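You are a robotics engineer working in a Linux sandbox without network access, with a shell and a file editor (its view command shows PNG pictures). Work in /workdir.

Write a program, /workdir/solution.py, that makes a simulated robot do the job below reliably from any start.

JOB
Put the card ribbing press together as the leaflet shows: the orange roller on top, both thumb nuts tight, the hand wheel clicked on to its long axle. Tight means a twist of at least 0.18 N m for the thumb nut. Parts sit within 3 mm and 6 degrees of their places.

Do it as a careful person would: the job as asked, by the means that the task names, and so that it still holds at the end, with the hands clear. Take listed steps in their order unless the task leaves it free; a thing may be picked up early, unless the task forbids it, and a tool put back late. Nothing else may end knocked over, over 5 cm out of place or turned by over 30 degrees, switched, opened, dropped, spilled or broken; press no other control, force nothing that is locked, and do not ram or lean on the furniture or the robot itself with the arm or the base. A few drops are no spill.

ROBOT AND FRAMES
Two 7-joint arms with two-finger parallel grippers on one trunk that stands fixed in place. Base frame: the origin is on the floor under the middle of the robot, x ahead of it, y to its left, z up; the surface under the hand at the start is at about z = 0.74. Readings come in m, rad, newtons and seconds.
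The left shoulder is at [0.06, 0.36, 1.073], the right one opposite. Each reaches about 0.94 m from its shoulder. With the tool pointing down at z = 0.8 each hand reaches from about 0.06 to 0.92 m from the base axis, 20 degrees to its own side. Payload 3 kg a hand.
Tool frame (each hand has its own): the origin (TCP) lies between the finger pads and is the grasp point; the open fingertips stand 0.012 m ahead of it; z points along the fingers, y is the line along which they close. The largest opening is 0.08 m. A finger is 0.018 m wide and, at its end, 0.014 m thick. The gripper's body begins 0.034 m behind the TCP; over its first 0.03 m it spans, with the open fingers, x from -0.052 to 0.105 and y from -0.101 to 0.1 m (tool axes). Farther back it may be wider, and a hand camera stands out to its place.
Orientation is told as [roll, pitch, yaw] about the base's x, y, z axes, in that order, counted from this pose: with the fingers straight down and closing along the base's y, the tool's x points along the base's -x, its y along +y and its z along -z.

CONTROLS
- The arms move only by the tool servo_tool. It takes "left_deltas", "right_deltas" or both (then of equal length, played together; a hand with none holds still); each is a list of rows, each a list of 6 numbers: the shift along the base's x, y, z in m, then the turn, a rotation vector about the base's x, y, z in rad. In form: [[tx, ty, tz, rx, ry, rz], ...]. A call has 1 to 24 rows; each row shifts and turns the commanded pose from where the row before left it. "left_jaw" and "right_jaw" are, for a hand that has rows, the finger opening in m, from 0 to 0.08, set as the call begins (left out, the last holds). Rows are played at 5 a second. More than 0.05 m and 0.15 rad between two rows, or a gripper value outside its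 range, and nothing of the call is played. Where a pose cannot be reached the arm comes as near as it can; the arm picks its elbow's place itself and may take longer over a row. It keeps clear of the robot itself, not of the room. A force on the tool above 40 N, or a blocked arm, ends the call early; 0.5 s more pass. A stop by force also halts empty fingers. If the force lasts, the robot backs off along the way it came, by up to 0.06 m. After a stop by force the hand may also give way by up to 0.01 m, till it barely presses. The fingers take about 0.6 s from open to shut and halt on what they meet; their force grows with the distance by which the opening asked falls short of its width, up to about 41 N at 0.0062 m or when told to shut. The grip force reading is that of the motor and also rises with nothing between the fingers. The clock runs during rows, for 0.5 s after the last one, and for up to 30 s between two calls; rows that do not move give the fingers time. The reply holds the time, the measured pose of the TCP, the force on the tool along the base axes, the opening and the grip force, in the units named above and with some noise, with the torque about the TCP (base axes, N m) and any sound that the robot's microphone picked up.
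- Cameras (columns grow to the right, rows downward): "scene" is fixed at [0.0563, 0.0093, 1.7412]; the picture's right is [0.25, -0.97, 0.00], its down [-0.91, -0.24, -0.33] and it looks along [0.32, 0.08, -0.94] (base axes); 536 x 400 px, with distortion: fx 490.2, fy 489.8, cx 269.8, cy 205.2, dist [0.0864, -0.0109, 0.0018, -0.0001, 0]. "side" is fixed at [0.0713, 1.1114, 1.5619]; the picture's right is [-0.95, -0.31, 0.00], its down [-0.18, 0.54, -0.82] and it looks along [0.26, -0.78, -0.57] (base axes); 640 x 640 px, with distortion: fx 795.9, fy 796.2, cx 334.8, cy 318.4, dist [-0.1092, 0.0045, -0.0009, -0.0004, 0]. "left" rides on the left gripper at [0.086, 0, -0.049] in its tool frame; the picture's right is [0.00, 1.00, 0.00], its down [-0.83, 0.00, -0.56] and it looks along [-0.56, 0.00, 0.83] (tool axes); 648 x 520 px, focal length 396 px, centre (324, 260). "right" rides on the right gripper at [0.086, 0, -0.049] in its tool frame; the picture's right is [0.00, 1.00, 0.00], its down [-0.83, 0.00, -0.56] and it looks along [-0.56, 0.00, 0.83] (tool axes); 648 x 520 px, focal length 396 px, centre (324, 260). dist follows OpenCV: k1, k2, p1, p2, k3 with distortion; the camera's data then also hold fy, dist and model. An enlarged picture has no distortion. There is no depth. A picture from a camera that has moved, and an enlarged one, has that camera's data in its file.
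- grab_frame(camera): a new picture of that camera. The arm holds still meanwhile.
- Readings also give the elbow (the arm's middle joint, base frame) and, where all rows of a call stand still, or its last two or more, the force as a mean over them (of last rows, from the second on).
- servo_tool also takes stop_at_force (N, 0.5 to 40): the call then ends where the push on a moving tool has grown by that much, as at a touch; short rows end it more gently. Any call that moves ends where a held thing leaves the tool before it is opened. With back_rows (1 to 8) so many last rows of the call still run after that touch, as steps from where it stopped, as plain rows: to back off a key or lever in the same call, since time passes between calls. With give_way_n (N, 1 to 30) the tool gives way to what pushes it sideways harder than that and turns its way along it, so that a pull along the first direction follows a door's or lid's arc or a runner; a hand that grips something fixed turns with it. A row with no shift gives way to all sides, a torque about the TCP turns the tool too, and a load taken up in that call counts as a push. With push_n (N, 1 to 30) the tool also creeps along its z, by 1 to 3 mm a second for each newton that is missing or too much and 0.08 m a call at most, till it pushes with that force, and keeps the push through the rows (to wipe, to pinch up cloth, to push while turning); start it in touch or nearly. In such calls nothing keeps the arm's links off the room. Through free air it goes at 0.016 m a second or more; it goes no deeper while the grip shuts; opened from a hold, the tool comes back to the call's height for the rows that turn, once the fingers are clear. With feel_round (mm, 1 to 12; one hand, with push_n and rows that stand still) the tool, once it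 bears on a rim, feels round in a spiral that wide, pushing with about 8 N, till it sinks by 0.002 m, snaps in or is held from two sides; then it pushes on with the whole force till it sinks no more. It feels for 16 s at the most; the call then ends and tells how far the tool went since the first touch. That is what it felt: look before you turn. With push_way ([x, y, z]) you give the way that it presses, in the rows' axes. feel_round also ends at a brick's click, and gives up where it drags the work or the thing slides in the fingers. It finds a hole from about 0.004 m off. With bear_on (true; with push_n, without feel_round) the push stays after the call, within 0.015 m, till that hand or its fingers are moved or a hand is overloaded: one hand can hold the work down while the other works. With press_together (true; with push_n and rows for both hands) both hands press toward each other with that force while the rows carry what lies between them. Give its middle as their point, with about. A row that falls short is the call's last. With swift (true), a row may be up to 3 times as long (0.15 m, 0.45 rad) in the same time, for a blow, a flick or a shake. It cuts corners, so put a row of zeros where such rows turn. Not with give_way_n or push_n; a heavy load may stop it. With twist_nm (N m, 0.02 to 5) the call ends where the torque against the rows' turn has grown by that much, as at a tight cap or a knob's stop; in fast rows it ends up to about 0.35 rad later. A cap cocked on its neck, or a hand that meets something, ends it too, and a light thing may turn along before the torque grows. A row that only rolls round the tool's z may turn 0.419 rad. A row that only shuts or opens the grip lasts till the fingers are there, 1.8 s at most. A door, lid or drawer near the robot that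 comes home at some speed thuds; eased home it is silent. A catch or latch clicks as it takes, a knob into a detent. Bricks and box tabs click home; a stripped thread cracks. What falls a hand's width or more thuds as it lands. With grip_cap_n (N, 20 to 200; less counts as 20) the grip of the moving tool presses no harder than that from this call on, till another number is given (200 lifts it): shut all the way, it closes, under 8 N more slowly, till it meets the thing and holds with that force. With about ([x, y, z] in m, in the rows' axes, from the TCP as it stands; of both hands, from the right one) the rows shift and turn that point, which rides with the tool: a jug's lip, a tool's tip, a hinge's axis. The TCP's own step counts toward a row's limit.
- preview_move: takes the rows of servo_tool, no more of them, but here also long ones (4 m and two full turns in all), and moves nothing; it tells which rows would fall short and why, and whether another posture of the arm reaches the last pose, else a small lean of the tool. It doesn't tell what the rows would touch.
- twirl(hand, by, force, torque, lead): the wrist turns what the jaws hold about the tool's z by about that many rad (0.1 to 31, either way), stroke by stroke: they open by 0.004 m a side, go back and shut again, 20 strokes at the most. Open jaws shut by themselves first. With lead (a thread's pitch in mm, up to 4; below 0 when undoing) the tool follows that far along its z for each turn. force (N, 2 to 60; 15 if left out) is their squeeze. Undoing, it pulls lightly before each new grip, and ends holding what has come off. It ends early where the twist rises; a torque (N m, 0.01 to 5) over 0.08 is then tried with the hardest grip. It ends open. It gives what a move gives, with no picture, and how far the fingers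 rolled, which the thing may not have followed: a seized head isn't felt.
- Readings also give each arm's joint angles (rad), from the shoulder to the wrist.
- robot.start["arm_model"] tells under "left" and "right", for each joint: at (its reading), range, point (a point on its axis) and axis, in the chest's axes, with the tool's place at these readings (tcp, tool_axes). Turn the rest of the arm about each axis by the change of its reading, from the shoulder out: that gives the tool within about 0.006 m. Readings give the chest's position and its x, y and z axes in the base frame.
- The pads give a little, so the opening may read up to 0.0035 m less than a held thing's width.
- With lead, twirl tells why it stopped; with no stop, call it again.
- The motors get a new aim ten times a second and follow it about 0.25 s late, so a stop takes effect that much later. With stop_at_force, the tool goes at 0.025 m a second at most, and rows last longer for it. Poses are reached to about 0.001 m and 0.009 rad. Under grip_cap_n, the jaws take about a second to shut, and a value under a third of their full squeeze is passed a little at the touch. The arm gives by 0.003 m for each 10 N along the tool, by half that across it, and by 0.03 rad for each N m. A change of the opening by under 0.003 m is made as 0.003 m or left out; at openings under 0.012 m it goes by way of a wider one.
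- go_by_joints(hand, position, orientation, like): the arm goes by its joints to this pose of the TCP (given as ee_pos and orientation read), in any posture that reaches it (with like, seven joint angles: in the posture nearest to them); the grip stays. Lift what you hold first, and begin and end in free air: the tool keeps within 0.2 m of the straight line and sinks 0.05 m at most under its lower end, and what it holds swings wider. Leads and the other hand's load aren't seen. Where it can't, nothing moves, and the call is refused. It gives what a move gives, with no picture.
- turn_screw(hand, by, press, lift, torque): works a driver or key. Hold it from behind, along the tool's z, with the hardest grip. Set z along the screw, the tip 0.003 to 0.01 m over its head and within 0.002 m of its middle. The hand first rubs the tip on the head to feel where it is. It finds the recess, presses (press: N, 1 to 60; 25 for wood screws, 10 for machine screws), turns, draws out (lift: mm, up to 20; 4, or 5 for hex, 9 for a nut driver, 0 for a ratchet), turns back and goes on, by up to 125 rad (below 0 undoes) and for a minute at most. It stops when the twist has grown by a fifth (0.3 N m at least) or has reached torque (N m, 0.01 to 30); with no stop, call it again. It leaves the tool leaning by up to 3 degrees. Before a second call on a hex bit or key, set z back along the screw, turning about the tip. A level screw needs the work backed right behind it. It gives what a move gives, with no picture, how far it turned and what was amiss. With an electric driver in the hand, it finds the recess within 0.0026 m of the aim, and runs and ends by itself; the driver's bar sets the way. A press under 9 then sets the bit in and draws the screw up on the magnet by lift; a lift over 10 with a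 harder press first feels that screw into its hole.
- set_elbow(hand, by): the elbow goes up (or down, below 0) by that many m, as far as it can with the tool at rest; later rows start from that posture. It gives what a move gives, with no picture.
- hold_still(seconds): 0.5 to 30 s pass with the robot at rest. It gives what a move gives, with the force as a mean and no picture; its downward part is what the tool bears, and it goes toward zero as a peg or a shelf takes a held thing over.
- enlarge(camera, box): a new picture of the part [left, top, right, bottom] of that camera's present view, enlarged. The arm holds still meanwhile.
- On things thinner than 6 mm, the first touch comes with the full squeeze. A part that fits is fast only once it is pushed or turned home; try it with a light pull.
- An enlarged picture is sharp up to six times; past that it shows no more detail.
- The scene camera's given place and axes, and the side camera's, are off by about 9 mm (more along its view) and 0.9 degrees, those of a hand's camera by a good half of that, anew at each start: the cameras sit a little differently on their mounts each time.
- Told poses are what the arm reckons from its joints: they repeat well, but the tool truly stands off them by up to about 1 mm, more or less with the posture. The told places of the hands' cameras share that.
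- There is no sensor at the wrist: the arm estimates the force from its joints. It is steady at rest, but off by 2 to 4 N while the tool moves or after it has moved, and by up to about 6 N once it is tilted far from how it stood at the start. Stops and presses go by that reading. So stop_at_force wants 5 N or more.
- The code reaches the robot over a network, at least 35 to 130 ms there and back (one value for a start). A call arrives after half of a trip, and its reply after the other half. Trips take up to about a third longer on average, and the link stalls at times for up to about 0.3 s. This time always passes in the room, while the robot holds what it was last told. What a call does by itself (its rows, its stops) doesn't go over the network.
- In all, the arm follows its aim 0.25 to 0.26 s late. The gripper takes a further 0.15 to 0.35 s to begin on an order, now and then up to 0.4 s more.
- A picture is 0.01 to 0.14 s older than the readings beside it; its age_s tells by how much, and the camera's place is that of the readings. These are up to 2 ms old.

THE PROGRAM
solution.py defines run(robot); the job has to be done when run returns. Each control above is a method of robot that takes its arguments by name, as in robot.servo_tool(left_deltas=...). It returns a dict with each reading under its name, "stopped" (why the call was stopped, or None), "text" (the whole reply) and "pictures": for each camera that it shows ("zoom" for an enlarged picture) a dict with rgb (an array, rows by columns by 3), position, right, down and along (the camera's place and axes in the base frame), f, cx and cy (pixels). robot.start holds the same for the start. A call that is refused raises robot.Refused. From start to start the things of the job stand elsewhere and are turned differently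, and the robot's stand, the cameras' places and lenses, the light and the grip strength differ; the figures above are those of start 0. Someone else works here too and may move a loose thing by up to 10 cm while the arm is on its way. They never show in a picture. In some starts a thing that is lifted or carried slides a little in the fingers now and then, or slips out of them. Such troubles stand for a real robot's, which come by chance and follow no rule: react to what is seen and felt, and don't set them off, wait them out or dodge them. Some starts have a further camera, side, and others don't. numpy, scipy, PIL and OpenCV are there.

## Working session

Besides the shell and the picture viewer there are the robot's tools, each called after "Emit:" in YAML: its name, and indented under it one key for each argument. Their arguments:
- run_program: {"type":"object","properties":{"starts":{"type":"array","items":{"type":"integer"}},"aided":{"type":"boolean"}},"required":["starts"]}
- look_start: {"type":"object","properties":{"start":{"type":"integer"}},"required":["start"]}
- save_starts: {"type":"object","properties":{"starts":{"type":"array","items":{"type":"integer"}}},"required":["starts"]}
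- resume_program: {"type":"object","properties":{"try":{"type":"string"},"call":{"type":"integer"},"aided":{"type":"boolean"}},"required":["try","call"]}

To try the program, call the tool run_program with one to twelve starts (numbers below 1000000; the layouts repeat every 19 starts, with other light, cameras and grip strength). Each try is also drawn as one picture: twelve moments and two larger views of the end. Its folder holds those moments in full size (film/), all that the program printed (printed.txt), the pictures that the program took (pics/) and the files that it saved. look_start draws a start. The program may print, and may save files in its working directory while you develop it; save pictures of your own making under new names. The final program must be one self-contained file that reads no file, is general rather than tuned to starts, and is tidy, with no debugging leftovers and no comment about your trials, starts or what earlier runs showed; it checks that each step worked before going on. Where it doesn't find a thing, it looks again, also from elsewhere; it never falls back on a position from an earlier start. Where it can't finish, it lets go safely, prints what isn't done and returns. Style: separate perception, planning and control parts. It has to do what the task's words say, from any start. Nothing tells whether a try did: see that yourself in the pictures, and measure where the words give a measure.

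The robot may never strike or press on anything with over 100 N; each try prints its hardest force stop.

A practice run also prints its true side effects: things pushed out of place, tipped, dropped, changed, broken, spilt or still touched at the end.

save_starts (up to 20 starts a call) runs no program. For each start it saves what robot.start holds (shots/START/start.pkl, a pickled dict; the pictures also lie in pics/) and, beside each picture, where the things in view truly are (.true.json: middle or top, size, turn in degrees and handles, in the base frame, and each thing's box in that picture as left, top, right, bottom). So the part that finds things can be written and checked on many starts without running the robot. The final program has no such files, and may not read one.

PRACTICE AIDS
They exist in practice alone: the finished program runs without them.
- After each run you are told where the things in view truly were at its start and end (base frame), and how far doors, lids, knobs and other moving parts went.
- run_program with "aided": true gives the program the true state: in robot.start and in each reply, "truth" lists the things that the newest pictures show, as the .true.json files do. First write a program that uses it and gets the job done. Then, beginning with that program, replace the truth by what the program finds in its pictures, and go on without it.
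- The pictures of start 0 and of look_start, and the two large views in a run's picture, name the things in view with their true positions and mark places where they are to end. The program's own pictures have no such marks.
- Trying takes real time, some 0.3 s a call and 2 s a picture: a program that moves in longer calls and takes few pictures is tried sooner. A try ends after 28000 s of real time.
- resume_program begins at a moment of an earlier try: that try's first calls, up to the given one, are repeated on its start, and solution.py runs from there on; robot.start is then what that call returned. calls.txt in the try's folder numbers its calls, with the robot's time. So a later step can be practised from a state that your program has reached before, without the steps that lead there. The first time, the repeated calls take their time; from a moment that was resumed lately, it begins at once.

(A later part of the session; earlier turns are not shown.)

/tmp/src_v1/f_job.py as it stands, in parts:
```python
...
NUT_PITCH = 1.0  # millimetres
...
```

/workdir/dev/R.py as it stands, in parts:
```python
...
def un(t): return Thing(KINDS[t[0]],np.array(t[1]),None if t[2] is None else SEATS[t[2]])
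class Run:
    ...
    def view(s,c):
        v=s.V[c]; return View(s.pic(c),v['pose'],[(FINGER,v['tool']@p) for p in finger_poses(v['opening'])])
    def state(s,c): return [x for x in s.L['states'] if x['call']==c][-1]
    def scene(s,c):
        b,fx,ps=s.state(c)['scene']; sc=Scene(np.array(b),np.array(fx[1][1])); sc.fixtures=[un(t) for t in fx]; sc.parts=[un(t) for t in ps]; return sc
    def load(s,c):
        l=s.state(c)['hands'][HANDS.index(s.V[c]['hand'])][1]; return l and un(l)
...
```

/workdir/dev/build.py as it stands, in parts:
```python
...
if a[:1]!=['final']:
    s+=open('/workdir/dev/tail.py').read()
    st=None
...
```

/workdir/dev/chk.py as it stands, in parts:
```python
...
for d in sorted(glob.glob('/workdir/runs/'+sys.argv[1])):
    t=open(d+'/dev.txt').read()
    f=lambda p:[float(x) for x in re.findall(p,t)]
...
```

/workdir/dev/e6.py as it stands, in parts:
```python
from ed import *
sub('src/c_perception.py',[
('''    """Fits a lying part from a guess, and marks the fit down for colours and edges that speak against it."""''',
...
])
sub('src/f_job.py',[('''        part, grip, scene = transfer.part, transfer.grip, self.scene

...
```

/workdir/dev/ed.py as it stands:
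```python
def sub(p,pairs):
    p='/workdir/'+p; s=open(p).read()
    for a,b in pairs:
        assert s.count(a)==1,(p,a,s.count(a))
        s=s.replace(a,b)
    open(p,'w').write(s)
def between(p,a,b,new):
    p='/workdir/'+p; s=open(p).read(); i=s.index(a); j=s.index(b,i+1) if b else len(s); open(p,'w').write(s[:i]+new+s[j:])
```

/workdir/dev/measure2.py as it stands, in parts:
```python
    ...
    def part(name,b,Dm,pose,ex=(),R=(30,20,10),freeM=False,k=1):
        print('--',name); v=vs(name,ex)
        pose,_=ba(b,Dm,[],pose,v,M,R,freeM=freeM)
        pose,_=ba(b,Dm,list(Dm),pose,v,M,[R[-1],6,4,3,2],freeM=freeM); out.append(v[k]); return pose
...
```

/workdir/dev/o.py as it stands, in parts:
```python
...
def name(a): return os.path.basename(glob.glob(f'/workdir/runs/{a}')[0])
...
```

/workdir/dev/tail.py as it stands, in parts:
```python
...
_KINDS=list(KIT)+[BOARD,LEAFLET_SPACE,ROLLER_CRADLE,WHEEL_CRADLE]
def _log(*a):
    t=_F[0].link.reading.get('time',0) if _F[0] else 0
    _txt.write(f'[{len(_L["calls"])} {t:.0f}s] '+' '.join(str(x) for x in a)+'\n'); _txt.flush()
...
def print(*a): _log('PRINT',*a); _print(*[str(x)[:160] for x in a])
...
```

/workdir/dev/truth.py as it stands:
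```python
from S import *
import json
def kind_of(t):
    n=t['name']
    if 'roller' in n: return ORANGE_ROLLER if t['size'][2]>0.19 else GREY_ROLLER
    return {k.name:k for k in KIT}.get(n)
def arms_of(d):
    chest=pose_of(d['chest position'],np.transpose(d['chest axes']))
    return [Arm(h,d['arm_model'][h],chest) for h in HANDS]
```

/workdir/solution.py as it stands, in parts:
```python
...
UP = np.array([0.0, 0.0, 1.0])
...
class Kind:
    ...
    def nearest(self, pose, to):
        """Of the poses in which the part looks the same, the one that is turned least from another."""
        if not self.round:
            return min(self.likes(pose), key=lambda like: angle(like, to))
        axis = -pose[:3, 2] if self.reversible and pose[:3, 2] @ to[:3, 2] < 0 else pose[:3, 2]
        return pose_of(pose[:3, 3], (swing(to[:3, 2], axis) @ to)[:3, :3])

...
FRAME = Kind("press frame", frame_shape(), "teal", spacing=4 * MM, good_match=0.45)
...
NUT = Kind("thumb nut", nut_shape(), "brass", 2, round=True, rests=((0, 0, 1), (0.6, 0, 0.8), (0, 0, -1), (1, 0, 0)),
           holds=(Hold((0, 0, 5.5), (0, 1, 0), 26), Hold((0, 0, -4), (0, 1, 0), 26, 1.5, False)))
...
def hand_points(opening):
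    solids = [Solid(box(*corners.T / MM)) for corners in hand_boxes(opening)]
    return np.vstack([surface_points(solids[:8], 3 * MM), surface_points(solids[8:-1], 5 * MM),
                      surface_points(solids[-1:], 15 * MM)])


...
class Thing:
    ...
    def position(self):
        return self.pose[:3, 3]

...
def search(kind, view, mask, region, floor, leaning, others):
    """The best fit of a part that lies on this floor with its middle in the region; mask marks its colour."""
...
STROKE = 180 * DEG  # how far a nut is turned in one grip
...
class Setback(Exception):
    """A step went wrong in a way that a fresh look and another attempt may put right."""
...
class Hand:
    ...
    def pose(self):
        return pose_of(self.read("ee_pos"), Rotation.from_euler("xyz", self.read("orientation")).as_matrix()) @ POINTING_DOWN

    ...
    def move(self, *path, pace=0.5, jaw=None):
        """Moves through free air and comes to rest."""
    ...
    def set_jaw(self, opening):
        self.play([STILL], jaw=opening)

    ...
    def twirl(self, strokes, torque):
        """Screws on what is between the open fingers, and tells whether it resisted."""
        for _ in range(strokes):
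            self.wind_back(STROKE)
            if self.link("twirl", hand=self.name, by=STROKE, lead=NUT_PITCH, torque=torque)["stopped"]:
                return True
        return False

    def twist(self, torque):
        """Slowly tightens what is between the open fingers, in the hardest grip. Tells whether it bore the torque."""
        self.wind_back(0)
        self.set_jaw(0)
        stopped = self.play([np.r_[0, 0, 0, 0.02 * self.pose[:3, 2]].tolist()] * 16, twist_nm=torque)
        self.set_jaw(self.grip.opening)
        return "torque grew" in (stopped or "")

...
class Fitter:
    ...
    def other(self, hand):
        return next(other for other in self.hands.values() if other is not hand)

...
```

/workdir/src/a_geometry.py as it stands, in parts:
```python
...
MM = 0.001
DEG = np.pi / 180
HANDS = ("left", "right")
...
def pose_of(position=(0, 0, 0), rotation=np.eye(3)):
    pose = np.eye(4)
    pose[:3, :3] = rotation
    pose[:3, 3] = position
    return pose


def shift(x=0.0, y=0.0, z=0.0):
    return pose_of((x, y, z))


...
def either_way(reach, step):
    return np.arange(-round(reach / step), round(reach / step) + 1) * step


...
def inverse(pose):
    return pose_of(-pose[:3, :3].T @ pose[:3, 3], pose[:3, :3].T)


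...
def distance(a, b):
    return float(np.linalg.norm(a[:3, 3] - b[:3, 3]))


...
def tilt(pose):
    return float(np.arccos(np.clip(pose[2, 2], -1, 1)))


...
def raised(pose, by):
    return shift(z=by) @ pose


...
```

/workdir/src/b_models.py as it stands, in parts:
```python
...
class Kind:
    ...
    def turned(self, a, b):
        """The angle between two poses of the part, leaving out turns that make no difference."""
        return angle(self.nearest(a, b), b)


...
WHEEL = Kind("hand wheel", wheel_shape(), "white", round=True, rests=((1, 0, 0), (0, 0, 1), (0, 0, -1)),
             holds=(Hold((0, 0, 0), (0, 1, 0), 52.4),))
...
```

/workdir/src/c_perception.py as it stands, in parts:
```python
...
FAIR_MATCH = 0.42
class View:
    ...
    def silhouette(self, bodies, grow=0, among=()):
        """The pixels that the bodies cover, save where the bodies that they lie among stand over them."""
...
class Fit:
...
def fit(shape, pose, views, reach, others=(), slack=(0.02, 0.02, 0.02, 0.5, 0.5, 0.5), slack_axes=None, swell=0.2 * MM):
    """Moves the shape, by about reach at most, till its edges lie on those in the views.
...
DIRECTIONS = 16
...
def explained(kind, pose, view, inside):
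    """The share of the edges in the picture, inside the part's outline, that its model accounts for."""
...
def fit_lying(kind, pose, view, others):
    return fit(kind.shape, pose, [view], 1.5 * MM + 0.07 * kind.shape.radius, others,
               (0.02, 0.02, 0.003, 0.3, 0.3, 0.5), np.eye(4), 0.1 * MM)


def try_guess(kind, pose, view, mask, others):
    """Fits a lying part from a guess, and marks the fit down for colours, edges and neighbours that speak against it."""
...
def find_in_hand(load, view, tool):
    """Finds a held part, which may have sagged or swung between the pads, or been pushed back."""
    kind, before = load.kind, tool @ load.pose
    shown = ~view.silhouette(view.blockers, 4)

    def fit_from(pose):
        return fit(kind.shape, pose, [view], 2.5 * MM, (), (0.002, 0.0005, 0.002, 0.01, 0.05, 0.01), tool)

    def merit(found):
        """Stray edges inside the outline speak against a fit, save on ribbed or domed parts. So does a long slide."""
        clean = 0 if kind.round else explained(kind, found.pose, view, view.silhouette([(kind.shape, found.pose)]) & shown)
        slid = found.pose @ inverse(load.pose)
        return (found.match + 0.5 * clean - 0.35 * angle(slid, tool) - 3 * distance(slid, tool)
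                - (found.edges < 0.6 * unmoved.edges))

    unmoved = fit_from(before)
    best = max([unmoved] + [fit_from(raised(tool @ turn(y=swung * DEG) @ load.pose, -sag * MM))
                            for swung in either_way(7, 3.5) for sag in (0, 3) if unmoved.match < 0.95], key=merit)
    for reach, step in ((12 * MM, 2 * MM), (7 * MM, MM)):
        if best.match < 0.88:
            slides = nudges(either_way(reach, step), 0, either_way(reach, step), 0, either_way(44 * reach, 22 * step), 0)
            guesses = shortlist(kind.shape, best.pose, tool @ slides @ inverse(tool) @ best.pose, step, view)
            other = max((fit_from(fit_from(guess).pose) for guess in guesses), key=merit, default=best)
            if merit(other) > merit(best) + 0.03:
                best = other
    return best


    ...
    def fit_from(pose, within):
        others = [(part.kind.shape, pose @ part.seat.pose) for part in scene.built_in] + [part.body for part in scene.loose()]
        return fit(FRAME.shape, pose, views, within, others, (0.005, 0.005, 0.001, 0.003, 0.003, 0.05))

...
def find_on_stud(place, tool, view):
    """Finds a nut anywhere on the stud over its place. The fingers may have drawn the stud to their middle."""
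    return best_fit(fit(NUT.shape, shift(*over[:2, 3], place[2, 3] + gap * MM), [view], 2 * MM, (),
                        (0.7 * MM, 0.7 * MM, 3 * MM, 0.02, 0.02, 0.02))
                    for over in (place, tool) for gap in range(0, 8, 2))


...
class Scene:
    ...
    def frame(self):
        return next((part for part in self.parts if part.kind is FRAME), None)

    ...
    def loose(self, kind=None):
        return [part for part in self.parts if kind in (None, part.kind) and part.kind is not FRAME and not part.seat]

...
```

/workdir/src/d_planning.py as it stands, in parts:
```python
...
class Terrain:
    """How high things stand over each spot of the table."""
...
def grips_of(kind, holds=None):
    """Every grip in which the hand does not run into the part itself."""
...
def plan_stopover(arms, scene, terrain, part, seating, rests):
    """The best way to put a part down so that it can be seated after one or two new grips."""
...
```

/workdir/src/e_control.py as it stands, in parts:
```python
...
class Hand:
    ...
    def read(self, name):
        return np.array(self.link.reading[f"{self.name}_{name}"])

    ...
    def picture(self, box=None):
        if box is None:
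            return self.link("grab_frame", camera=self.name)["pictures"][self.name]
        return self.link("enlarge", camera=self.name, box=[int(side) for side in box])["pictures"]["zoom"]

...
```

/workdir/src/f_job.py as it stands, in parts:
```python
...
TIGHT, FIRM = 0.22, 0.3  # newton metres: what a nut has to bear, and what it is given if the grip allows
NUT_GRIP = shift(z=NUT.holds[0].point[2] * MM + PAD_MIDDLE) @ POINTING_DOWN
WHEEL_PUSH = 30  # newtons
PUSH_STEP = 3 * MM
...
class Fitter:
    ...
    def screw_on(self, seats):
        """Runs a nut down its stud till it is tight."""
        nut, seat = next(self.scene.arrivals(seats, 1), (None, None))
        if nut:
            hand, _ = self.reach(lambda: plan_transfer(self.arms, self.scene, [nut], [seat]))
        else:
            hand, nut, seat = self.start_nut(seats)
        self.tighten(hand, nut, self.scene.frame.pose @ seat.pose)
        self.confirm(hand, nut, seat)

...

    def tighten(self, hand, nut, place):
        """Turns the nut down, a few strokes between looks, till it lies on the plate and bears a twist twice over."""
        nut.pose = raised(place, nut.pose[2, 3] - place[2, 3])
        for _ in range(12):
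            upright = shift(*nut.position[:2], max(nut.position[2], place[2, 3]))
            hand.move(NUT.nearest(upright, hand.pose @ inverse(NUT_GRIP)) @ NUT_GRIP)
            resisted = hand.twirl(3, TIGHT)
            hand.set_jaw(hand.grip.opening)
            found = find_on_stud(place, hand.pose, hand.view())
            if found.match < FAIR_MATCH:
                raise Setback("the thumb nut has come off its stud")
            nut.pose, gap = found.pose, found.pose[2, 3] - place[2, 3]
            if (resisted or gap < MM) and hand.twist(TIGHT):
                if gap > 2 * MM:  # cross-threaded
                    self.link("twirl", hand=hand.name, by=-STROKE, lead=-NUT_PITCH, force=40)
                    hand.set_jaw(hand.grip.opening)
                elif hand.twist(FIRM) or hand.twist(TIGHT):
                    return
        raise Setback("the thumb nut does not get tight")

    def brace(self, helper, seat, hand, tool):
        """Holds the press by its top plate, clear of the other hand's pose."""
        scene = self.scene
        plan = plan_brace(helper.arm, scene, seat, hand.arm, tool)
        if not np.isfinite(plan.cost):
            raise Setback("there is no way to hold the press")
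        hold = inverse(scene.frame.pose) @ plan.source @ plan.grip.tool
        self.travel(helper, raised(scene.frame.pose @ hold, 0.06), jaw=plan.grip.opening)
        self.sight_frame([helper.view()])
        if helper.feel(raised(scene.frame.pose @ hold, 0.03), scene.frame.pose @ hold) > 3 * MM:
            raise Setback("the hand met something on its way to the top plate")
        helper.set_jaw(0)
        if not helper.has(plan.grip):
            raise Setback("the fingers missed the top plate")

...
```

View /workdir/view/m.png

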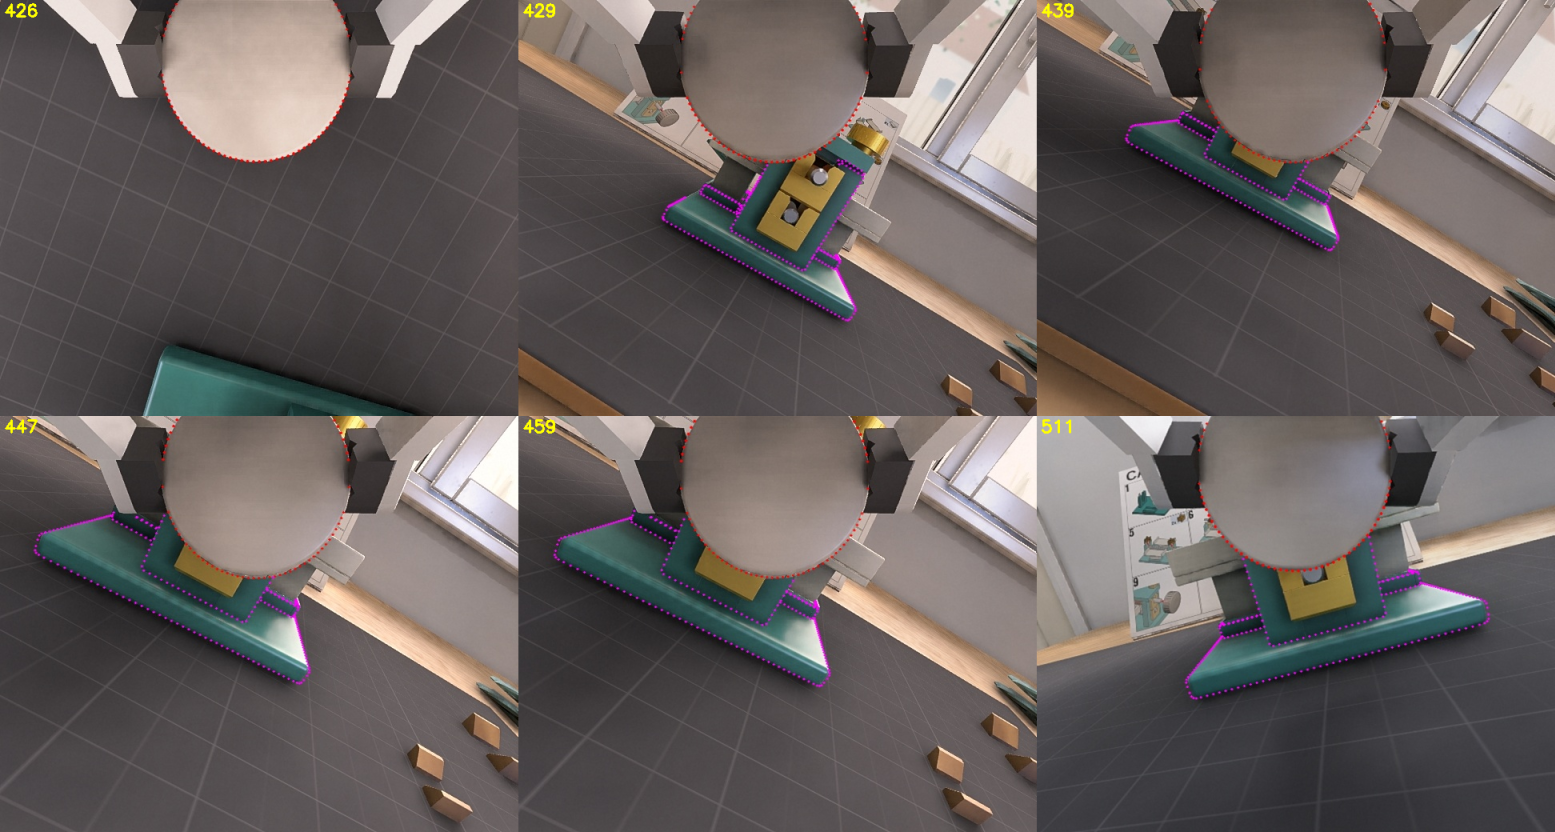

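```bash
cd /workdir/dev && cat > t_wh.py <<'E'
from R import *
import sys,re
from multiprocessing import Pool
def one(d):
    n=os.path.basename(d); r=Run(n); out=''; mine=None; last=-99
    for c in sorted(r.V):
        l=r.load(c-1) if c-1 in r.V else None
        st=r.state(c-1)['hands'][HANDS.index(r.V[c]['hand'])][1]; l=st and un(st)
        if not l or l.kind is not WHEEL or r.L['calls'][c-1][0]!='grab_frame': continue
        first=np.allclose(l.pose,inverse(grips_of(WHEEL)[r.state(c-1)['hands'][HANDS.index(r.V[c]['hand'])][2]].tool))
        if first: mine=l.pose; org=l.pose; out+=' |'
        tool=r.V[c]['tool']; v=r.view(c)
        f=fit(WHEEL.shape,tool@mine,[v],2.5*MM,(),(0.002,0.0005,0.002,0.01,0.05,0.01),tool)
        after=r.state(c)['hands'][HANDS.index(r.V[c]['hand'])][1]; after=un(after).pose if after else org
        out+=f" {f.match*100:.0f}/{distance(f.pose,tool@mine)*1000:.1f}"; mine=inverse(tool)@f.pose
        a,b=WHEEL.turned(mine,org)/DEG,WHEEL.turned(after,org)/DEG
        if max(a,b)>2.5: out+=f"({a:.0f},{b:.0f})"
    return n[4:]+out+' '+str(re.findall(r'click_on short (\d+)',open(d+'/dev.txt').read()))
with Pool(4) as p:
    for s in p.map(one,sorted(glob.glob('/workdir/runs/03[01257]*'))):
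        if '(' in s or "'1" in s: print(s)
E
timeout 550 python t_wh.py
```

```text
start121 | 87/0.9(1,4) 99/0.1(1,3) 96/0.2 95/0.1(3,3) 95/0.1(4,3) 97/0.1(4,4) ['3']
start86 | 99/0.9 96/0.0 95/0.0 97/0.0 91/0.0(1,3) 90/0.1(1,4) ['4']
start87 | 89/0.8 97/0.1 89/0.1 95/0.1(1,3) 97/0.0(2,3) 98/0.0(2,3) ['3']
start88 | 99/0.4 97/0.1 96/0.0 97/0.0 87/0.0(1,3) 97/0.3(1,3) ['5']
start89 | 98/0.7 98/0.2 | 83/0.4 82/0.8 | 99/0.5 92/0.2 89/0.1 92/0.1(1,4) 89/0.2(1,3) 99/0.2 | 99/0.3 97/0.1 89/0.0(1,3) 89/0.0 90/0.1 86/0.2 ['2']
start92 | 91/0.9 91/0.2 | 92/0.3 88/0.6(0,7) 96/0.1(0,7) 92/0.0(0,3) 94/0.1(0,3) 94/0.1(0,3) ['3']
start96 | 89/0.2(1,5) 92/0.1 | 87/0.7 88/0.1(0,3) 94/0.0(0,3) 88/0.0(0,3) 92/0.1(1,3) 95/0.1(1,3) ['3']
start108 | 87/1.3 80/0.9 | 99/0.6 78/0.1 81/0.2(1,3) 75/0.1 81/0.1 85/0.1 ['3']
start109 | 98/1.1 90/0.3 96/0.0 93/0.1 95/0.0 94/0.1(1,3) ['3']
start110 | 98/1.1 94/0.1(1,3) 98/0.0 99/0.1 89/0.1(1,3) 95/0.1(2,4) ['4']
start111 | 93/0.6 92/0.0 | 88/0.5(0,7) 97/1.1(0,7) 95/0.1 87/0.1(0,3) 82/0.0(0,3) 82/0.1(0,6) ['3']
start112 | 99/0.2 97/0.0 92/0.0(0,4) 99/0.0 88/0.2(1,4) 95/0.2(3,4) ['3']
start113 | 94/0.5 91/0.1 93/0.1 92/0.2 88/0.0(2,4) 91/0.1(2,5) ['3']
start119 | 92/0.3 90/0.1 | 93/0.5(1,3) 85/0.1(1,3) 83/0.0(1,3) 84/0.0(1,3) 82/0.0(1,3) 79/0.3(1,3) ['3']
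start122 | 97/0.7 98/0.1 93/0.1(1,3) 96/0.1 90/0.0 96/0.1 ['3']
start99 | 97/1.3 96/0.0 87/0.1(0,3) 92/0.1 89/0.0 95/0.1 ['2']
start125 | 95/0.6(0,3) 96/0.2 91/0.1(1,3) 95/0.1 95/0.1 96/0.1 ['3']
start127 | 82/1.1 83/0.4 | 99/0.3 95/0.1 86/0.1(0,3) 88/0.1 88/0.1(0,3) 91/0.0(1,5) ['1']
start128 | 98/0.9 96/0.2 96/0.1 98/0.1 96/0.0 93/0.0(1,4) ['2']
start129 | 90/0.9(0,3) 96/0.1 91/0.1 98/0.1 89/0.1 93/0.2 ['4']
start130 | 95/0.6 93/0.1 | 98/1.0 92/0.3 94/0.1 95/0.1 88/0.3(0,3) 93/0.1(0,3) ['4']
start132 | 97/0.7 96/0.3 93/0.1(3,7) 94/0.1(3,2) 95/0.0(4,3) 88/0.1(4,7) ['2']
start133 | 99/1.4 99/0.2 93/0.0(0,3) 97/0.0 90/0.1(0,3) 95/0.2(1,5) ['4']
start134 | 97/0.9 97/0.2 | 86/0.6(0,7) 95/0.2(0,7) 84/0.0(0,10) 90/0.1(0,7) 92/0.1(0,13) 79/0.0(0,6) 84/0.0(0,6) 80/0.2(0,9) ['18', '6']
start115 | 94/0.5 92/0.2(2,3) | 86/0.1 88/0.1(0,3) 67/0.1(0,7) 77/0.2(0,7) 67/0.0(0,10) 87/0.2(0,3) 85/0.2(0,3) 74/0.1(0,7) ['18', '2']
start117 | 98/1.3 95/0.4 93/0.0(2,3) 96/0.0 97/0.0 94/0.1(2,4) ['3']
start139 | 99/1.0 98/0.0 91/0.1 98/0.0 87/0.1(1,3) 94/0.1(1,9) ['3']
start140 | 99/1.1 95/0.2 91/0.0 93/0.0(0,4) 87/0.0(0,3) 88/0.0(0,3) ['4']
start146 | 95/0.5 96/0.1 | 84/0.1 85/0.8 | 99/0.3 88/1.1(1,7) 85/0.1(1,7) 83/0.3(2,14) 86/0.4(2,14) 83/0.2(2,14) 87/0.2(3,18) 78/0.4(3,18) 88/0.2(3,18) 82/0.2(3,15) 89/0.2(3,22) 82/0.1(3,22) | 99/1.0 86/0.7(0,4) 83/0.2 82/0.1(1,3) 78/0.1(1,3) 82/0.1 84/0.1 82/0.0 ['18', '17', '19', '18', '15', '2']
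```

```bash
cd /workdir && python - <<'E'
import re,glob,collections
n=collections.defaultdict(lambda:[0,0,0])
for f in glob.glob('runs/03[01257]*/dev.txt'):
    for k,m,d,a in re.findall(r'find_in_hand (\w+) m=(\S+) n=\d+ d=([\d.]+)/([\d.]+)',open(f).read()):
        n[k][0]+=1; n[k][1]+=float(a)>2.5 and float(d)<1; n[k][2]+=float(d)>2
print(dict(n))
E
cd dev && python - <<'E'
from ed import *
sub('src/c_perception.py',[
("    unmoved = fit_from(before)\n","""    unmoved = fit_from(before)
    if kind is WHEEL and unmoved.match > 0.65 and distance(unmoved.pose, before) < 1.5 * MM:
        return unmoved  # it faces the camera, so a swing shows too faintly to be believed without a slide
"""),
])
between('src/f_job.py','    def tighten(self, hand, nut, place):','    def brace(','''    def tighten(self, hand, nut, seat):
        """Turns the nut down, a few strokes between looks, till it lies on the plate and bears a twist twice over."""
        place, thread_left = self.scene.frame.pose @ seat.pose, seat.depth
        nut.pose = raised(place, nut.pose[2, 3] - place[2, 3])
        for _ in range(12):
            upright = shift(*nut.position[:2], max(nut.position[2], place[2, 3]))
            hand.move(NUT.nearest(upright, hand.pose @ inverse(NUT_GRIP)) @ NUT_GRIP)
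            resisted = hand.twirl(STROKES, TIGHT)
            thread_left -= STROKES * STROKE / (2 * np.pi) * NUT_PITCH * MM
            hand.set_jaw(hand.grip.opening)
            found = find_on_stud(place, hand.pose, hand.view())
            if found.match < FAIR_MATCH:
                raise Setback("the thumb nut has come off its stud")
            nut.pose, gap = found.pose, found.pose[2, 3] - place[2, 3]
            if (resisted or thread_left < 0) and hand.twist(TIGHT):
                if gap > 2 * MM:  # cross-threaded
                    self.link("twirl", hand=hand.name, by=-STROKE, lead=-NUT_PITCH, force=40)
                    hand.set_jaw(hand.grip.opening)
                elif hand.twist(FIRM) or hand.twist(TIGHT):
                    return
        raise Setback("the thumb nut does not get tight")

''')
sub('src/f_job.py',[("self.tighten(hand, nut, self.scene.frame.pose @ seat.pose)","self.tighten(hand, nut, seat)"),
("WHEEL_PUSH = 30","STROKES = 3  # between two looks at a nut\nWHEEL_PUSH = 30")])
E
cd .. && python dev/build.py final && python -m pyflakes solution.py; awk 'length>125{print FILENAME": "FNR": "length}' solution.py | wc -l;  awk 'length>130{print FNR": "length}' solution.py; cat src/a_geometry.py
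```

```text
{'block': [705, 8, 10], 'roller': [311, 3, 0], 'platform': [336, 0, 25], 'plate': [174, 0, 6], 'nut': [337, 1, 2], 'wheel': [358, 45, 0]}
5
"""Assembles the card ribbing press with two arms.

The file has five parts: geometry, the models of the kit, perception, planning and control.
Lengths are in metres unless marked as millimetres. A pose is a 4 x 4 matrix.
"""
import contextlib
import copy
import itertools
from dataclasses import dataclass
from functools import lru_cache

import cv2
import numpy as np
from scipy.linalg import block_diag
from scipy.spatial import ConvexHull, cKDTree
from scipy.spatial.distance import cdist
from scipy.spatial.transform import Rotation

MM = 0.001
DEG = np.pi / 180
HANDS = ("left", "right")


# ======================================================================================
# Geometry
# ======================================================================================

def unit(v):
    v = np.asarray(v, float)
    return v / np.maximum(np.linalg.norm(v, axis=-1, keepdims=True), 1e-12)


def pose_of(position=(0, 0, 0), rotation=np.eye(3)):
    pose = np.eye(4)
    pose[:3, :3] = rotation
    pose[:3, 3] = position
    return pose


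def shift(x=0.0, y=0.0, z=0.0):
    return pose_of((x, y, z))


def turn(x=0.0, y=0.0, z=0.0):
    return pose_of(rotation=cv2.Rodrigues(np.array([x, y, z], float))[0])


def nudge(six):
    """The pose given by a shift and a rotation vector."""
    return shift(*six[:3]) @ turn(*six[3:])


def nudges(*values):
    """All poses that combine these values of the three shifts and the three turns."""
    six = np.stack(np.meshgrid(*values), axis=-1).reshape(-1, 6)
    poses = np.tile(np.eye(4), (len(six), 1, 1))
    poses[:, :3, 3], poses[:, :3, :3] = six[:, :3], Rotation.from_rotvec(six[:, 3:]).as_matrix()
    return poses


def either_way(reach, step):
    return np.arange(-round(reach / step), round(reach / step) + 1) * step


def rotvec(rotation):
    return Rotation.from_matrix(rotation[:3, :3]).as_rotvec()


def as_six(pose):
    return np.r_[pose[:3, 3], rotvec(pose)]


def inverse(pose):
    return pose_of(-pose[:3, :3].T @ pose[:3, 3], pose[:3, :3].T)


def apply(pose, points):
    return np.asarray(points) @ pose[:3, :3].T + pose[:3, 3]


def distance(a, b):
    return float(np.linalg.norm(a[:3, 3] - b[:3, 3]))


def angle(a, b):
    return float(np.arccos(np.clip((np.sum(a[:3, :3] * b[:3, :3]) - 1) / 2, -1, 1)))


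def tilt(pose):
    return float(np.arccos(np.clip(pose[2, 2], -1, 1)))


def swing(a, b):
    """The least rotation that takes the direction a to the direction b."""
    axis = np.cross(a, b)
    by = np.arctan2(np.linalg.norm(axis), np.dot(a, b))
    if np.linalg.norm(axis) < 1e-9:
        axis = np.cross(a, np.eye(3)[np.argmin(np.abs(a))])
    return turn(*(unit(axis) * by))


def raised(pose, by):
    return shift(z=by) @ pose


def blend(a, b, share):
    """The pose that lies this share of the way from a to b."""
    rotation = turn(*(share * rotvec(b @ inverse(a)))) @ a
    return pose_of(a[:3, 3] + share * (b[:3, 3] - a[:3, 3]), rotation[:3, :3])


def box(xs, ys, zs):
    """The corners of a box given in millimetres."""
    return np.array(list(itertools.product(xs, ys, zs)), float) * MM


def lathe(profile, centre=(0, 0), sides=48):
    """The corners of a round solid about z, given as (radius, z) pairs in millimetres."""
    a = np.arange(sides) * 2 * np.pi / sides
    rings = [np.c_[centre[0] + r * np.cos(a), centre[1] + r * np.sin(a), np.full(sides, z)]
             for r, z in profile]
    return np.vstack(rings) * MM


class Solid:
    """A convex body: the planes that bound it and its edges."""

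    def __init__(self, corners):
        hull = ConvexHull(corners)
        self.corners = corners
        self.triangles = hull.simplices
        self.planes = np.unique(hull.equations.round(7), axis=0)
        self.middle = corners.mean(axis=0)
        self.radius = np.linalg.norm(corners - self.middle, axis=1).max()
        normals = hull.equations[:, :3]
        self.edges = [(*np.delete(hull.simplices[i], k), normals[i], normals[j])
                      for i, neighbours in enumerate(hull.neighbors) for k, j in enumerate(neighbours)
                      if j > i and normals[i] @ normals[j] < 0.9999]

    def gap(self, points):
        """How far the points lie outside (negative: inside)."""
        return (points @ self.planes[:, :3].T + self.planes[:, 3]).max(axis=1)

    def hides(self, points, eye, margin):
        """Which points the solid, grown by the margin, hides from the eye."""
        rays = eye - points
        along = np.clip(np.sum((self.middle - points) * rays, axis=1) / np.sum(rays * rays, axis=1), 0, 1)
        near = np.linalg.norm(points + along[:, None] * rays - self.middle, axis=1) < self.radius + 2 * margin
        start = points[near] @ self.planes[:, :3].T + self.planes[:, 3] - margin
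        slope = rays[near] @ self.planes[:, :3].T + 1e-12
        crossing = -start / slope
        enter = np.where(slope < 0, crossing, 0).max(axis=1, initial=0)
        leave = np.where(slope > 0, crossing, 1).min(axis=1, initial=1)
        near[near] = enter < leave
        return near


class Shape:
    """A union of convex solids with points along all the edges that a camera could see.

    holes are the rims of round holes: (x, y, z, radius, up) in millimetres, up being +1 or -1.
    tolerance tells how far the real edges, which are rounded, may show off these.
    """

    def __init__(self, solids, holes=(), spacing=1.5 * MM, tolerance=0.4 * MM):
        self.tolerance = tolerance
        self.solids = [Solid(corners) for corners in solids]
        self.corners = np.vstack(solids)
        self.low, self.high = self.corners.min(axis=0), self.corners.max(axis=0)
        self.radius = np.linalg.norm(self.corners, axis=1).max()
        edges = [(s.corners[a], s.corners[b], m, n) for s in self.solids for a, b, m, n in s.edges]
        rows = self._along(edges, spacing)
        rows = rows[self._exposed(*rows.transpose(1, 0, 2))]
        for x, y, z, radius, up in holes:
            rim = lathe([(radius, z)], (x, y), sides=24)
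            face = np.array([0.0, 0.0, up])
            rim_edges = [(a, b, face, 0 * face) for a, b in zip(rim, np.roll(rim, 1, axis=0))]
            rows = np.vstack([rows, self._along(rim_edges, spacing)])
        self._rows = rows
        self.keep_edges(slice(None))

    def keep_edges(self, which):
        self.points, steps, self.normal_a, self.normal_b = self._rows[which].transpose(1, 0, 2)
        self.tangents, self.lengths = unit(steps), np.linalg.norm(steps, axis=1)
        self.sharp = np.sum(self.normal_a * self.normal_b, axis=1) < np.cos(25 * DEG)

    @staticmethod
    def _along(edges, spacing):
        rows = []
        for a, b, m, n in edges:
            count = max(1, round(np.linalg.norm(b - a) / spacing))
            rows += [(a + (b - a) * (i + 0.5) / count, (b - a) / count, m, n) for i in range(count)]
        return np.array(rows)

    def _exposed(self, points, steps, normal_a, _):
        """Leaves out edges that are buried, or that only join two solids in one flat face."""
        across = np.cross(unit(steps), normal_a)
        filled = sum(self.gap(points + 0.1 * MM * (np.cos(a) * normal_a + np.sin(a) * across)) < 0
                     for a in (np.arange(24) + 0.02) * np.pi / 12)
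        joined = sum(solid.gap(points) < 0.01 * MM for solid in self.solids) > 1
        return ~joined | ((np.abs(filled - 12) > 1) & (filled < 22))

    def gap(self, points):
        return np.min([solid.gap(points) for solid in self.solids], axis=0)

    def hides(self, points, eye, margin):
        hidden = np.zeros(len(points), bool)
        for solid in self.solids:
            hidden |= solid.hides(points, eye, margin)
        return hidden

    def seen_from(self, eye):
        """The indices of the edge points that show from the eye, and which of them are outline."""
        rays = unit(eye - self.points)
        a, b = np.sum(self.normal_a * rays, axis=1), np.sum(self.normal_b * rays, axis=1)
        outline = a * b < 0
        index = np.flatnonzero(outline | (self.sharp & (np.maximum(a, b) > 0.05)))
        index = index[~self.hides(self.points[index], eye, -0.03 * MM)]
        return index, outline[index]
python3.13: No module named pyflakes
```

```bash
cd /workdir && cat > dev/lint.py <<'E'
import ast,re,collections
s=open('/workdir/solution.py').read(); t=ast.parse(s)
loads=collections.Counter()
for n in ast.walk(t):
    if isinstance(n,ast.Name) and isinstance(n.ctx,ast.Load): loads[n.id]+=1
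    if isinstance(n,ast.Attribute) and isinstance(n.ctx,ast.Load): loads[n.attr]+=1
for n in ast.walk(t):
    if isinstance(n,(ast.FunctionDef,ast.ClassDef)) and not loads[n.name] and not n.name.startswith('__'): print('unused def',n.name)
    if isinstance(n,ast.Name) and isinstance(n.ctx,ast.Store) and not loads[n.id] and n.id!='_': print('unused name',n.id,n.lineno)
    if isinstance(n,ast.Attribute) and isinstance(n.ctx,ast.Store) and not loads[n.attr]: print('unused attr',n.attr,n.lineno)
    if isinstance(n,ast.alias) and not loads[n.asname or n.name]: print('unused import',n.name)
    if isinstance(n,ast.FunctionDef):
        used={m.id for m in ast.walk(n) if isinstance(m,ast.Name) and isinstance(m.ctx,ast.Load)}|{m.target.id for m in ast.walk(n) if isinstance(m,ast.AugAssign) and isinstance(m.target,ast.Name)}
        for a in n.args.args:
            if a.arg not in used and a.arg not in('self','_'): print('unused arg',n.name,a.arg)
        for m in ast.walk(n):
            if isinstance(m,ast.Name) and isinstance(m.ctx,ast.Store) and m.id not in used and m.id!='_': print('unused local',n.name,m.id)
for i,l in enumerate(s.split('\n'),1):
    if len(l)>120: print('long',i,len(l),l.strip()[:50])
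    if re.search(r'print\(|open\(|pickle|truth|trial|debug|TODO|start \d',l): print('look',i,l.strip())
E
python dev/lint.py
```

```text
unused def tilt
unused arg plan_stopover scene
unused def run
long 474 125 return other is not self and distance(self.pose, o
long 719 121 """Fits a lying part from a guess, and marks the f
long 743 121 for a, border in ((view.rgb, cv2.BORDER_REPLICATE)
long 898 127 points = apply(pose, (start + np.arange(8))[:, Non
long 908 121 bore, face = (apply(pose, lathe([(radius, -11) for
long 996 121 bins = np.round(np.arctan2((a - b)[..., 0], (b - a
long 1001 125 if len(best) < 6 and all(distance(guess, other) + 
long 1010 130 found = try_guess(kind, part.pose, view, mask, oth
long 1029 123 clean = 0 if kind.round else explained(kind, found
long 1041 121 slides = nudges(either_way(reach, step), 0, either
long 1052 126 others = [(part.kind.shape, pose @ part.seat.pose)
long 1127 128 return self.frame is not None and np.all(np.abs((i
long 1175 123 if found.edges < 40 or found.match < np.interp(dis
long 1535 129 and not meets_hand(apply(tool, hand_points(second.
long 1662 122 tools = np.array([shift(max(scene.board[0, 3] + x 
long 1701 124 tools = np.array([shift(*by * sideways + abs(by) /
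long 1720 125 lifted[:, 2, 3] = (np.max([least, over_things, ove
long 1824 125 return pose_of(self.read("ee_pos"), Rotation.from_
long 1838 122 return max(self.arm.roll_sense * (end[6] - self.re
long 2010 125 views.append(View(wide, hand.pose @ hand.mount, [(
long 2032 122 goals = {hand: plan_lookout(hand.arm, self.scene, 
look 2424 print(f"Setback: {setback}")
look 2478 print(f"Not finished. Still to be fitted: {', '.join(left)}" if left else "The press is assembled.")
```

```bash
cd /workdir && grep -nE '#|"""' src/b_models.py src/c_perception.py | cut -d: -f3- | sed 's/^ *//' | grep -v '^# ===' | cut -c1-150
```

```text
# Models of the kit and of the hand (dimensions in millimetres)
"""The finger on the tool's +y side, with its pad at y = 0."""
"""Points spread over the faces of solids, for tests of clearance."""
"""A way to take a part: where the middle of the pads goes and along which axis they close."""
"""A kind of thing. rests are the directions in it that can point up when it lies still."""
good_match: float = 0.58  # less for things with rounded or shiny edges, which show badly
self.aspects = {}  # the edges that show from each direction, filled in as they are needed
"""The poses in which the part looks the same; of a round part, one has its y level."""
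"""Of the poses in which the part looks the same, the one that is turned least from another."""
"""The angle between two poses of the part, leaving out turns that make no difference."""
# Things that only stand in the way. A cradle has the axes of the part in it, x pointing up.
# The hand, in the tool's axes.
"""The hand as boxes, each given by its lowest and its highest corner."""
"""Where a part belongs, in the frame's axes."""
depth: float  # how far the part goes in after it first meets the frame
slides: tuple = (0,)  # the heights from which it may be left to slide home, in millimetres
"""A seat, and its twin on the other side of the frame."""
seat: Seat = None  # once it is built in
"""Whether it could come within this gap of another thing, were they turned toward each other."""
# Perception
"""A picture with the pose of its camera, and the shapes known to stand in front of it."""
"""The points at this height that the pixels show."""
"""Pixels to the metre."""
"""The pixels that the bodies cover, save where the bodies that they lie among stand over them."""
"""The image's values at the nearest pixels."""
# ---------- Fitting a model's edges to the edges in pictures
"""The indices of the shape's edge points that the view should show."""
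"""Looks for an edge across each model edge, reach pixels far. Points are in the camera's axes.
"""
match: float  # the share of the expected edges that the pictures bear out
"""Moves the shape, by about reach at most, till its edges lie on those in the views.
"""
# ---------- Searching for a shape whose pose is unknown
"""For each direction, how much of an edge facing that way lies near each pixel.
"""
"""The edges that the part would show: their pixels, and which edge map each belongs to."""
"""The ways in which a part can lie: flat, or leaning on something."""
"""The best score of a template over the places, and which place has it."""
"""The share of the edges in the picture, inside the part's outline, that its model accounts for."""
"""Fits a lying part from a guess, and marks the fit down for colours, edges and neighbours that speak against it."""
"""The best fit of a part that lies on this floor with its middle in the region; mask marks its colour."""
"""The best fit along the line of sight, for a part that may be propped up to any height."""
# ---------- The hand camera's place, from the fingers that it shows
"""The camera's pose in the tool's axes, from pictures of the empty fingers."""
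# ---------- Colours, the board and the leaflet
"""The mask with the pale patches that it largely borders on: faces that glare has bleached."""
"""Which pixels have each of the kit's colours, judged against the dark grey of the board."""
by_orange = cv2.blur(deep_orange, (int(view.focal / 16),) * 2) > 0.12  # glare may have bleached it
"""Finds the large flat thing that the masks show by trying its outline on a grid of places."""
# ---------- Telling the parts apart
"""The patches of the mask that lie on the table and could be a part, nearest the board first."""
"""A mask of the wide view as it lies in an enlarged part of that view."""
"""Above zero if the stretch that only the long axle has looks more like the axle than like what lies beyond."""
"""Above zero if the wheel's face has a dark middle, below if it is plain, zero if it does not show."""
"""The pose of a part that looks much the same from both ends, turned end for end if the view says so."""
"""Which of the kinds the region shows, and its fit."""
"""Adds to the scene those of its missing parts that a wide view shows, and gives the doubtful finds.
"""
# ---------- Keeping track of known things
"""The few of many guesses, step apart round the pose, that suit the picture's edges best."""
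"""Finds a loose part near where it was last seen."""
"""Finds a held part, which may have sagged or swung between the pads, or been pushed back."""
"""Stray edges inside the outline speak against a fit, save on ribbed or domed parts. So does a long slide."""
return unmoved  # it faces the camera, so a swing shows too faintly to be believed without a slide
"""Finds the frame, with all that is built in, within reach of where it was last seen."""
"""Finds a part in its seat, or on the way into it."""
"""Whether the part is a platform that no view shows in its pocket. A falling part can tip it out."""
"""Finds a nut anywhere on the stud over its place. The fingers may have drawn the stud to their middle."""
# ---------- What is known of the table
"""The things on the table, as last seen. A part that is being carried is not among them."""
self.failed_grips = []  # poses of the tool at which a part could not be taken
"""Which points lie over the open table, where a part could be."""
"""The height, if any, at which a part that shows from the eye toward this spot would lie on the press."""
"""The loose parts to choose from. One that has come to lie on the frame must go before it is shut in."""
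"""The loose parts that would be lifted with this one."""
"""The scene as it will be with these seats filled too."""
"""Takes the best of the doubtful finds for the parts that are still missing."""
"""The bodies of the other parts that could hide some of this one."""
"""Moves the frame to a fit if that is convincing, and tells whether it is. A long move needs more proof."""
"""The loose parts that have no more than this share of their way into a free seat left, with the seats."""
"""The rollers and the wheel come in cradles, which stay where they are."""
```

```bash
cd /workdir && python - <<'E'
L=open('solution.py').read().split('\n')
for i,l in enumerate(L):
    if len(l)>120: print(i+1); print(l); print(L[i+1])
E
grep -n "plan_stopover" src/*.py
```

```text
474
        return other is not self and distance(self.pose, other.pose) < self.kind.shape.radius + other.kind.shape.radius + gap

719
    """Fits a lying part from a guess, and marks the fit down for colours, edges and neighbours that speak against it."""
    found = fit_lying(kind, pose, view, others)
743
        for a, border in ((view.rgb, cv2.BORDER_REPLICATE), (mask, cv2.BORDER_REPLICATE), (region, cv2.BORDER_CONSTANT)))
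    maps = edge_maps(image, small_mask)
898
        points = apply(pose, (start + np.arange(8))[:, None, None] * MM * UP + either_way(7, 0.5)[:, None] * MM * unit(across))
        if not (view.shows(view.project(points)).all() and view.unblocked(points.reshape(-1, 3), view.blockers).all()):
908
    bore, face = (apply(pose, lathe([(radius, -11) for radius in radii], sides=16)) for radii in ((1, 2.5, 4), (7.5, 9)))
    facing = unit(view.eye - bore[0]) @ pose[:3, 2] < -0.12
996
        bins = np.round(np.arctan2((a - b)[..., 0], (b - a)[..., 1]) * DIRECTIONS / (2 * np.pi)).astype(int) % DIRECTIONS
        at = np.clip((a + 0.5) * zoom, 0, np.array(maps.shape[:0:-1]) - 1).astype(int)
1001
        if len(best) < 6 and all(distance(guess, other) + shape.radius * angle(guess, other) > 2.5 * step for other in best):
            best.append(guess)
1010
    found = try_guess(kind, part.pose, view, mask, others) if kind.colour == "brass" else fit_lying(kind, part.pose, view, others)
    near = np.zeros(mask.shape, np.uint8)
1029
        clean = 0 if kind.round else explained(kind, found.pose, view, view.silhouette([(kind.shape, found.pose)]) & shown)
        slid = found.pose @ inverse(load.pose)
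1041
            slides = nudges(either_way(reach, step), 0, either_way(reach, step), 0, either_way(44 * reach, 22 * step), 0)
            guesses = shortlist(kind.shape, best.pose, tool @ slides @ inverse(tool) @ best.pose, step, view)
1052
        others = [(part.kind.shape, pose @ part.seat.pose) for part in scene.built_in] + [part.body for part in scene.loose()]
        return fit(FRAME.shape, pose, views, within, others, (0.005, 0.005, 0.001, 0.003, 0.003, 0.05))
1127
        return self.frame is not None and np.all(np.abs((inverse(self.frame.pose) @ pose)[:2, 3]) < FRAME.shape.high[:2] + 0.02)

1175
        if found.edges < 40 or found.match < np.interp(distance(found.pose, self.frame.pose), (2 * MM, 0.01), (0.32, 0.5)):
            return False
1535
                and not meets_hand(apply(tool, hand_points(second.hold.width * MM)), grip.tool, grip.hold.width * MM, 2.5 * MM)):
            costs = giving + second.cost + hovering_costs(arms[1 - a], terrain, meetings @ tool)
1662
    tools = np.array([shift(max(scene.board[0, 3] + x - back, 0.36), scene.board[1, 3] + y, scene.floor + 0.47 - back / 2)
                      @ turn(y=14 * DEG - 1.5 * back) @ POINTING_DOWN for back in np.arange(0, 0.3, 0.02)])
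1701
    tools = np.array([shift(*by * sideways + abs(by) / 2 * UP) @ tool for by in (0, 0.04, -0.04, 0.08, -0.08, 0.12, -0.12)])
    edges = np.minimum(edges_in_sight(scene, scene.frame, tools, mount, carried), 110)
1720
    lifted[:, 2, 3] = (np.max([least, over_things, over_board], axis=0) - climb * np.abs(steps - steps[:, None])).max(axis=1)
    return lifted
1824
        return pose_of(self.read("ee_pos"), Rotation.from_euler("xyz", self.read("orientation")).as_matrix()) @ POINTING_DOWN

1838
        return max(self.arm.roll_sense * (end[6] - self.read("joint angles")[6]) for end in (self.arm.low, self.arm.high))

2010
                    views.append(View(wide, hand.pose @ hand.mount, [(shape, hand.pose @ at) for shape, at in hand.carried]))
            board = find_board(views) if len(views) == len(HANDS) else None
2032
            goals = {hand: plan_lookout(hand.arm, self.scene, *place) for hand, place in zip(self.hands.values(), places)}
            for hand in sorted(goals, key=lambda hand: hand.side * (hand.pose[1, 3] - goals[hand][1, 3])):
src/d_planning.py:269:def plan_stopover(arms, scene, terrain, part, seating, rests):
src/d_planning.py:288:    return plan_stopover(arms, scene, Terrain(scene, [part]), part, anyhow, part.kind.rests[:1])
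src/d_planning.py:361:            best = cheapest([best] + [plan_stopover(arms, scene, terrains[part], part, seating.min(axis=1), rests)
```

```bash
cd /workdir && cp solution.py /tmp/before.py && cd dev && python - <<'E'
import glob
pairs=[
("        return other is not self and distance(self.pose, other.pose) < self.kind.shape.radius + other.kind.shape.radius + gap\n",
 "        return (other is not self\n                and distance(self.pose, other.pose) < self.kind.shape.radius + other.kind.shape.radius + gap)\n"),
("        for a, border in ((view.rgb, cv2.BORDER_REPLICATE), (mask, cv2.BORDER_REPLICATE), (region, cv2.BORDER_CONSTANT)))\n",
 "        for a, border in ((view.rgb, cv2.BORDER_REPLICATE), (mask, cv2.BORDER_REPLICATE),\n                          (region, cv2.BORDER_CONSTANT)))\n"),
("[:, None, None] * MM * UP + either_way(7, 0.5)","[:, None, None] * MM * UP\n                       + either_way(7, 0.5)"),
("sides=16)) for radii in ((1, 2.5, 4)","sides=16))\n                  for radii in ((1, 2.5, 4)"),
("(b - a)[..., 1]) * DIRECTIONS / (2 * np.pi)).astype(int) % DIRECTIONS\n        at","(b - a)[..., 1])\n                        * DIRECTIONS / (2 * np.pi)).astype(int) % DIRECTIONS\n        at"),
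("> 2.5 * step for other in best):","> 2.5 * step\n                                 for other in best):"),
('    found = try_guess(kind, part.pose, view, mask, others) if kind.colour == "brass" else fit_lying(kind, part.pose, view, others)\n',
 '    found = (try_guess(kind, part.pose, view, mask, others) if kind.colour == "brass"\n             else fit_lying(kind, part.pose, view, others))\n'),
("        clean = 0 if kind.round else explained(kind, found.pose, view, view.silhouette([(kind.shape, found.pose)]) & shown)\n",
 "        clean = (0 if kind.round\n                 else explained(kind, found.pose, view, view.silhouette([(kind.shape, found.pose)]) & shown))\n"),
("either_way(reach, step), 0, either_way(44 * reach","either_way(reach, step),\n                            0, either_way(44 * reach"),
("        others = [(part.kind.shape, pose @ part.seat.pose) for part in scene.built_in] + [part.body for part in scene.loose()]\n",
 "        others = ([(part.kind.shape, pose @ part.seat.pose) for part in scene.built_in]\n                  + [part.body for part in scene.loose()])\n"),
("        return self.frame is not None and np.all(np.abs((inverse(self.frame.pose) @ pose)[:2, 3]) < FRAME.shape.high[:2] + 0.02)\n",
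 "        return (self.frame is not None\n                and np.all(np.abs((inverse(self.frame.pose) @ pose)[:2, 3]) < FRAME.shape.high[:2] + 0.02))\n"),
("        if found.edges < 40 or found.match < np.interp(distance(found.pose, self.frame.pose), (2 * MM, 0.01), (0.32, 0.5)):\n",
 "        if (found.edges < 40\n                or found.match < np.interp(distance(found.pose, self.frame.pose), (2 * MM, 0.01), (0.32, 0.5))):\n"),
("hand_points(second.hold.width * MM)), grip.tool, grip.hold.width","hand_points(second.hold.width * MM)),\n                                   grip.tool, grip.hold.width"),
("scene.board[1, 3] + y, scene.floor + 0.47","scene.board[1, 3] + y,\n                            scene.floor + 0.47"),
("@ tool for by in (0, 0.04,","@ tool\n                      for by in (0, 0.04,"),
("over_board], axis=0) - climb","over_board], axis=0)\n                       - climb"),
('        return pose_of(self.read("ee_pos"), Rotation.from_euler(','        return pose_of(self.read("ee_pos"),\n                       Rotation.from_euler('),
('[6]) for end in (self.arm.low','[6])\n                   for end in (self.arm.low'),
("hand.pose @ hand.mount, [(shape, hand.pose @ at)","hand.pose @ hand.mount,\n                                      [(shape, hand.pose @ at)"),
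("*place) for hand, place in zip(","*place)\n                     for hand, place in zip("),
]
F={f:open(f).read() for f in glob.glob('/workdir/src/*.py')}
for a,b in pairs:
    assert sum(s.count(a) for s in F.values())==1,a
    F={f:s.replace(a,b) for f,s in F.items()}
for f,s in F.items(): open(f,'w').write(s)
E
cd .. && python dev/build.py final && python -c "
import ast
print(ast.dump(ast.parse(open('/tmp/before.py').read()))==ast.dump(ast.parse(open('solution.py').read())))" && cd dev && python - <<'E'
from ed import *
sub('src/c_perception.py',[("and marks the fit down for colours, edges and neighbours that speak against it.","and marks it down for colours, edges and neighbours that speak against it.")])
sub('src/d_planning.py',[("def plan_stopover(arms, scene, terrain,","def plan_stopover(arms, terrain,"),("plan_stopover(arms, scene, Terrain(","plan_stopover(arms, Terrain("),("plan_stopover(arms, scene, terrains","plan_stopover(arms, terrains")])
t="def tilt(pose):\n    return float(np.arccos(np.clip(pose[2, 2], -1, 1)))\n\n\n"
sub('src/a_geometry.py',[(t,"")])
sub('dev/tail.py',[("def _log(*a):",t+"def _log(*a):")])
open('truth.py','a').write("\n"+t)
E
cd .. && python dev/build.py final && python dev/lint.py && python dev/build.py
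```

```text
True
unused def run
look 2440 print(f"Setback: {setback}")
look 2494 print(f"Not finished. Still to be fitted: {', '.join(left)}" if left else "The press is assembled.")
```

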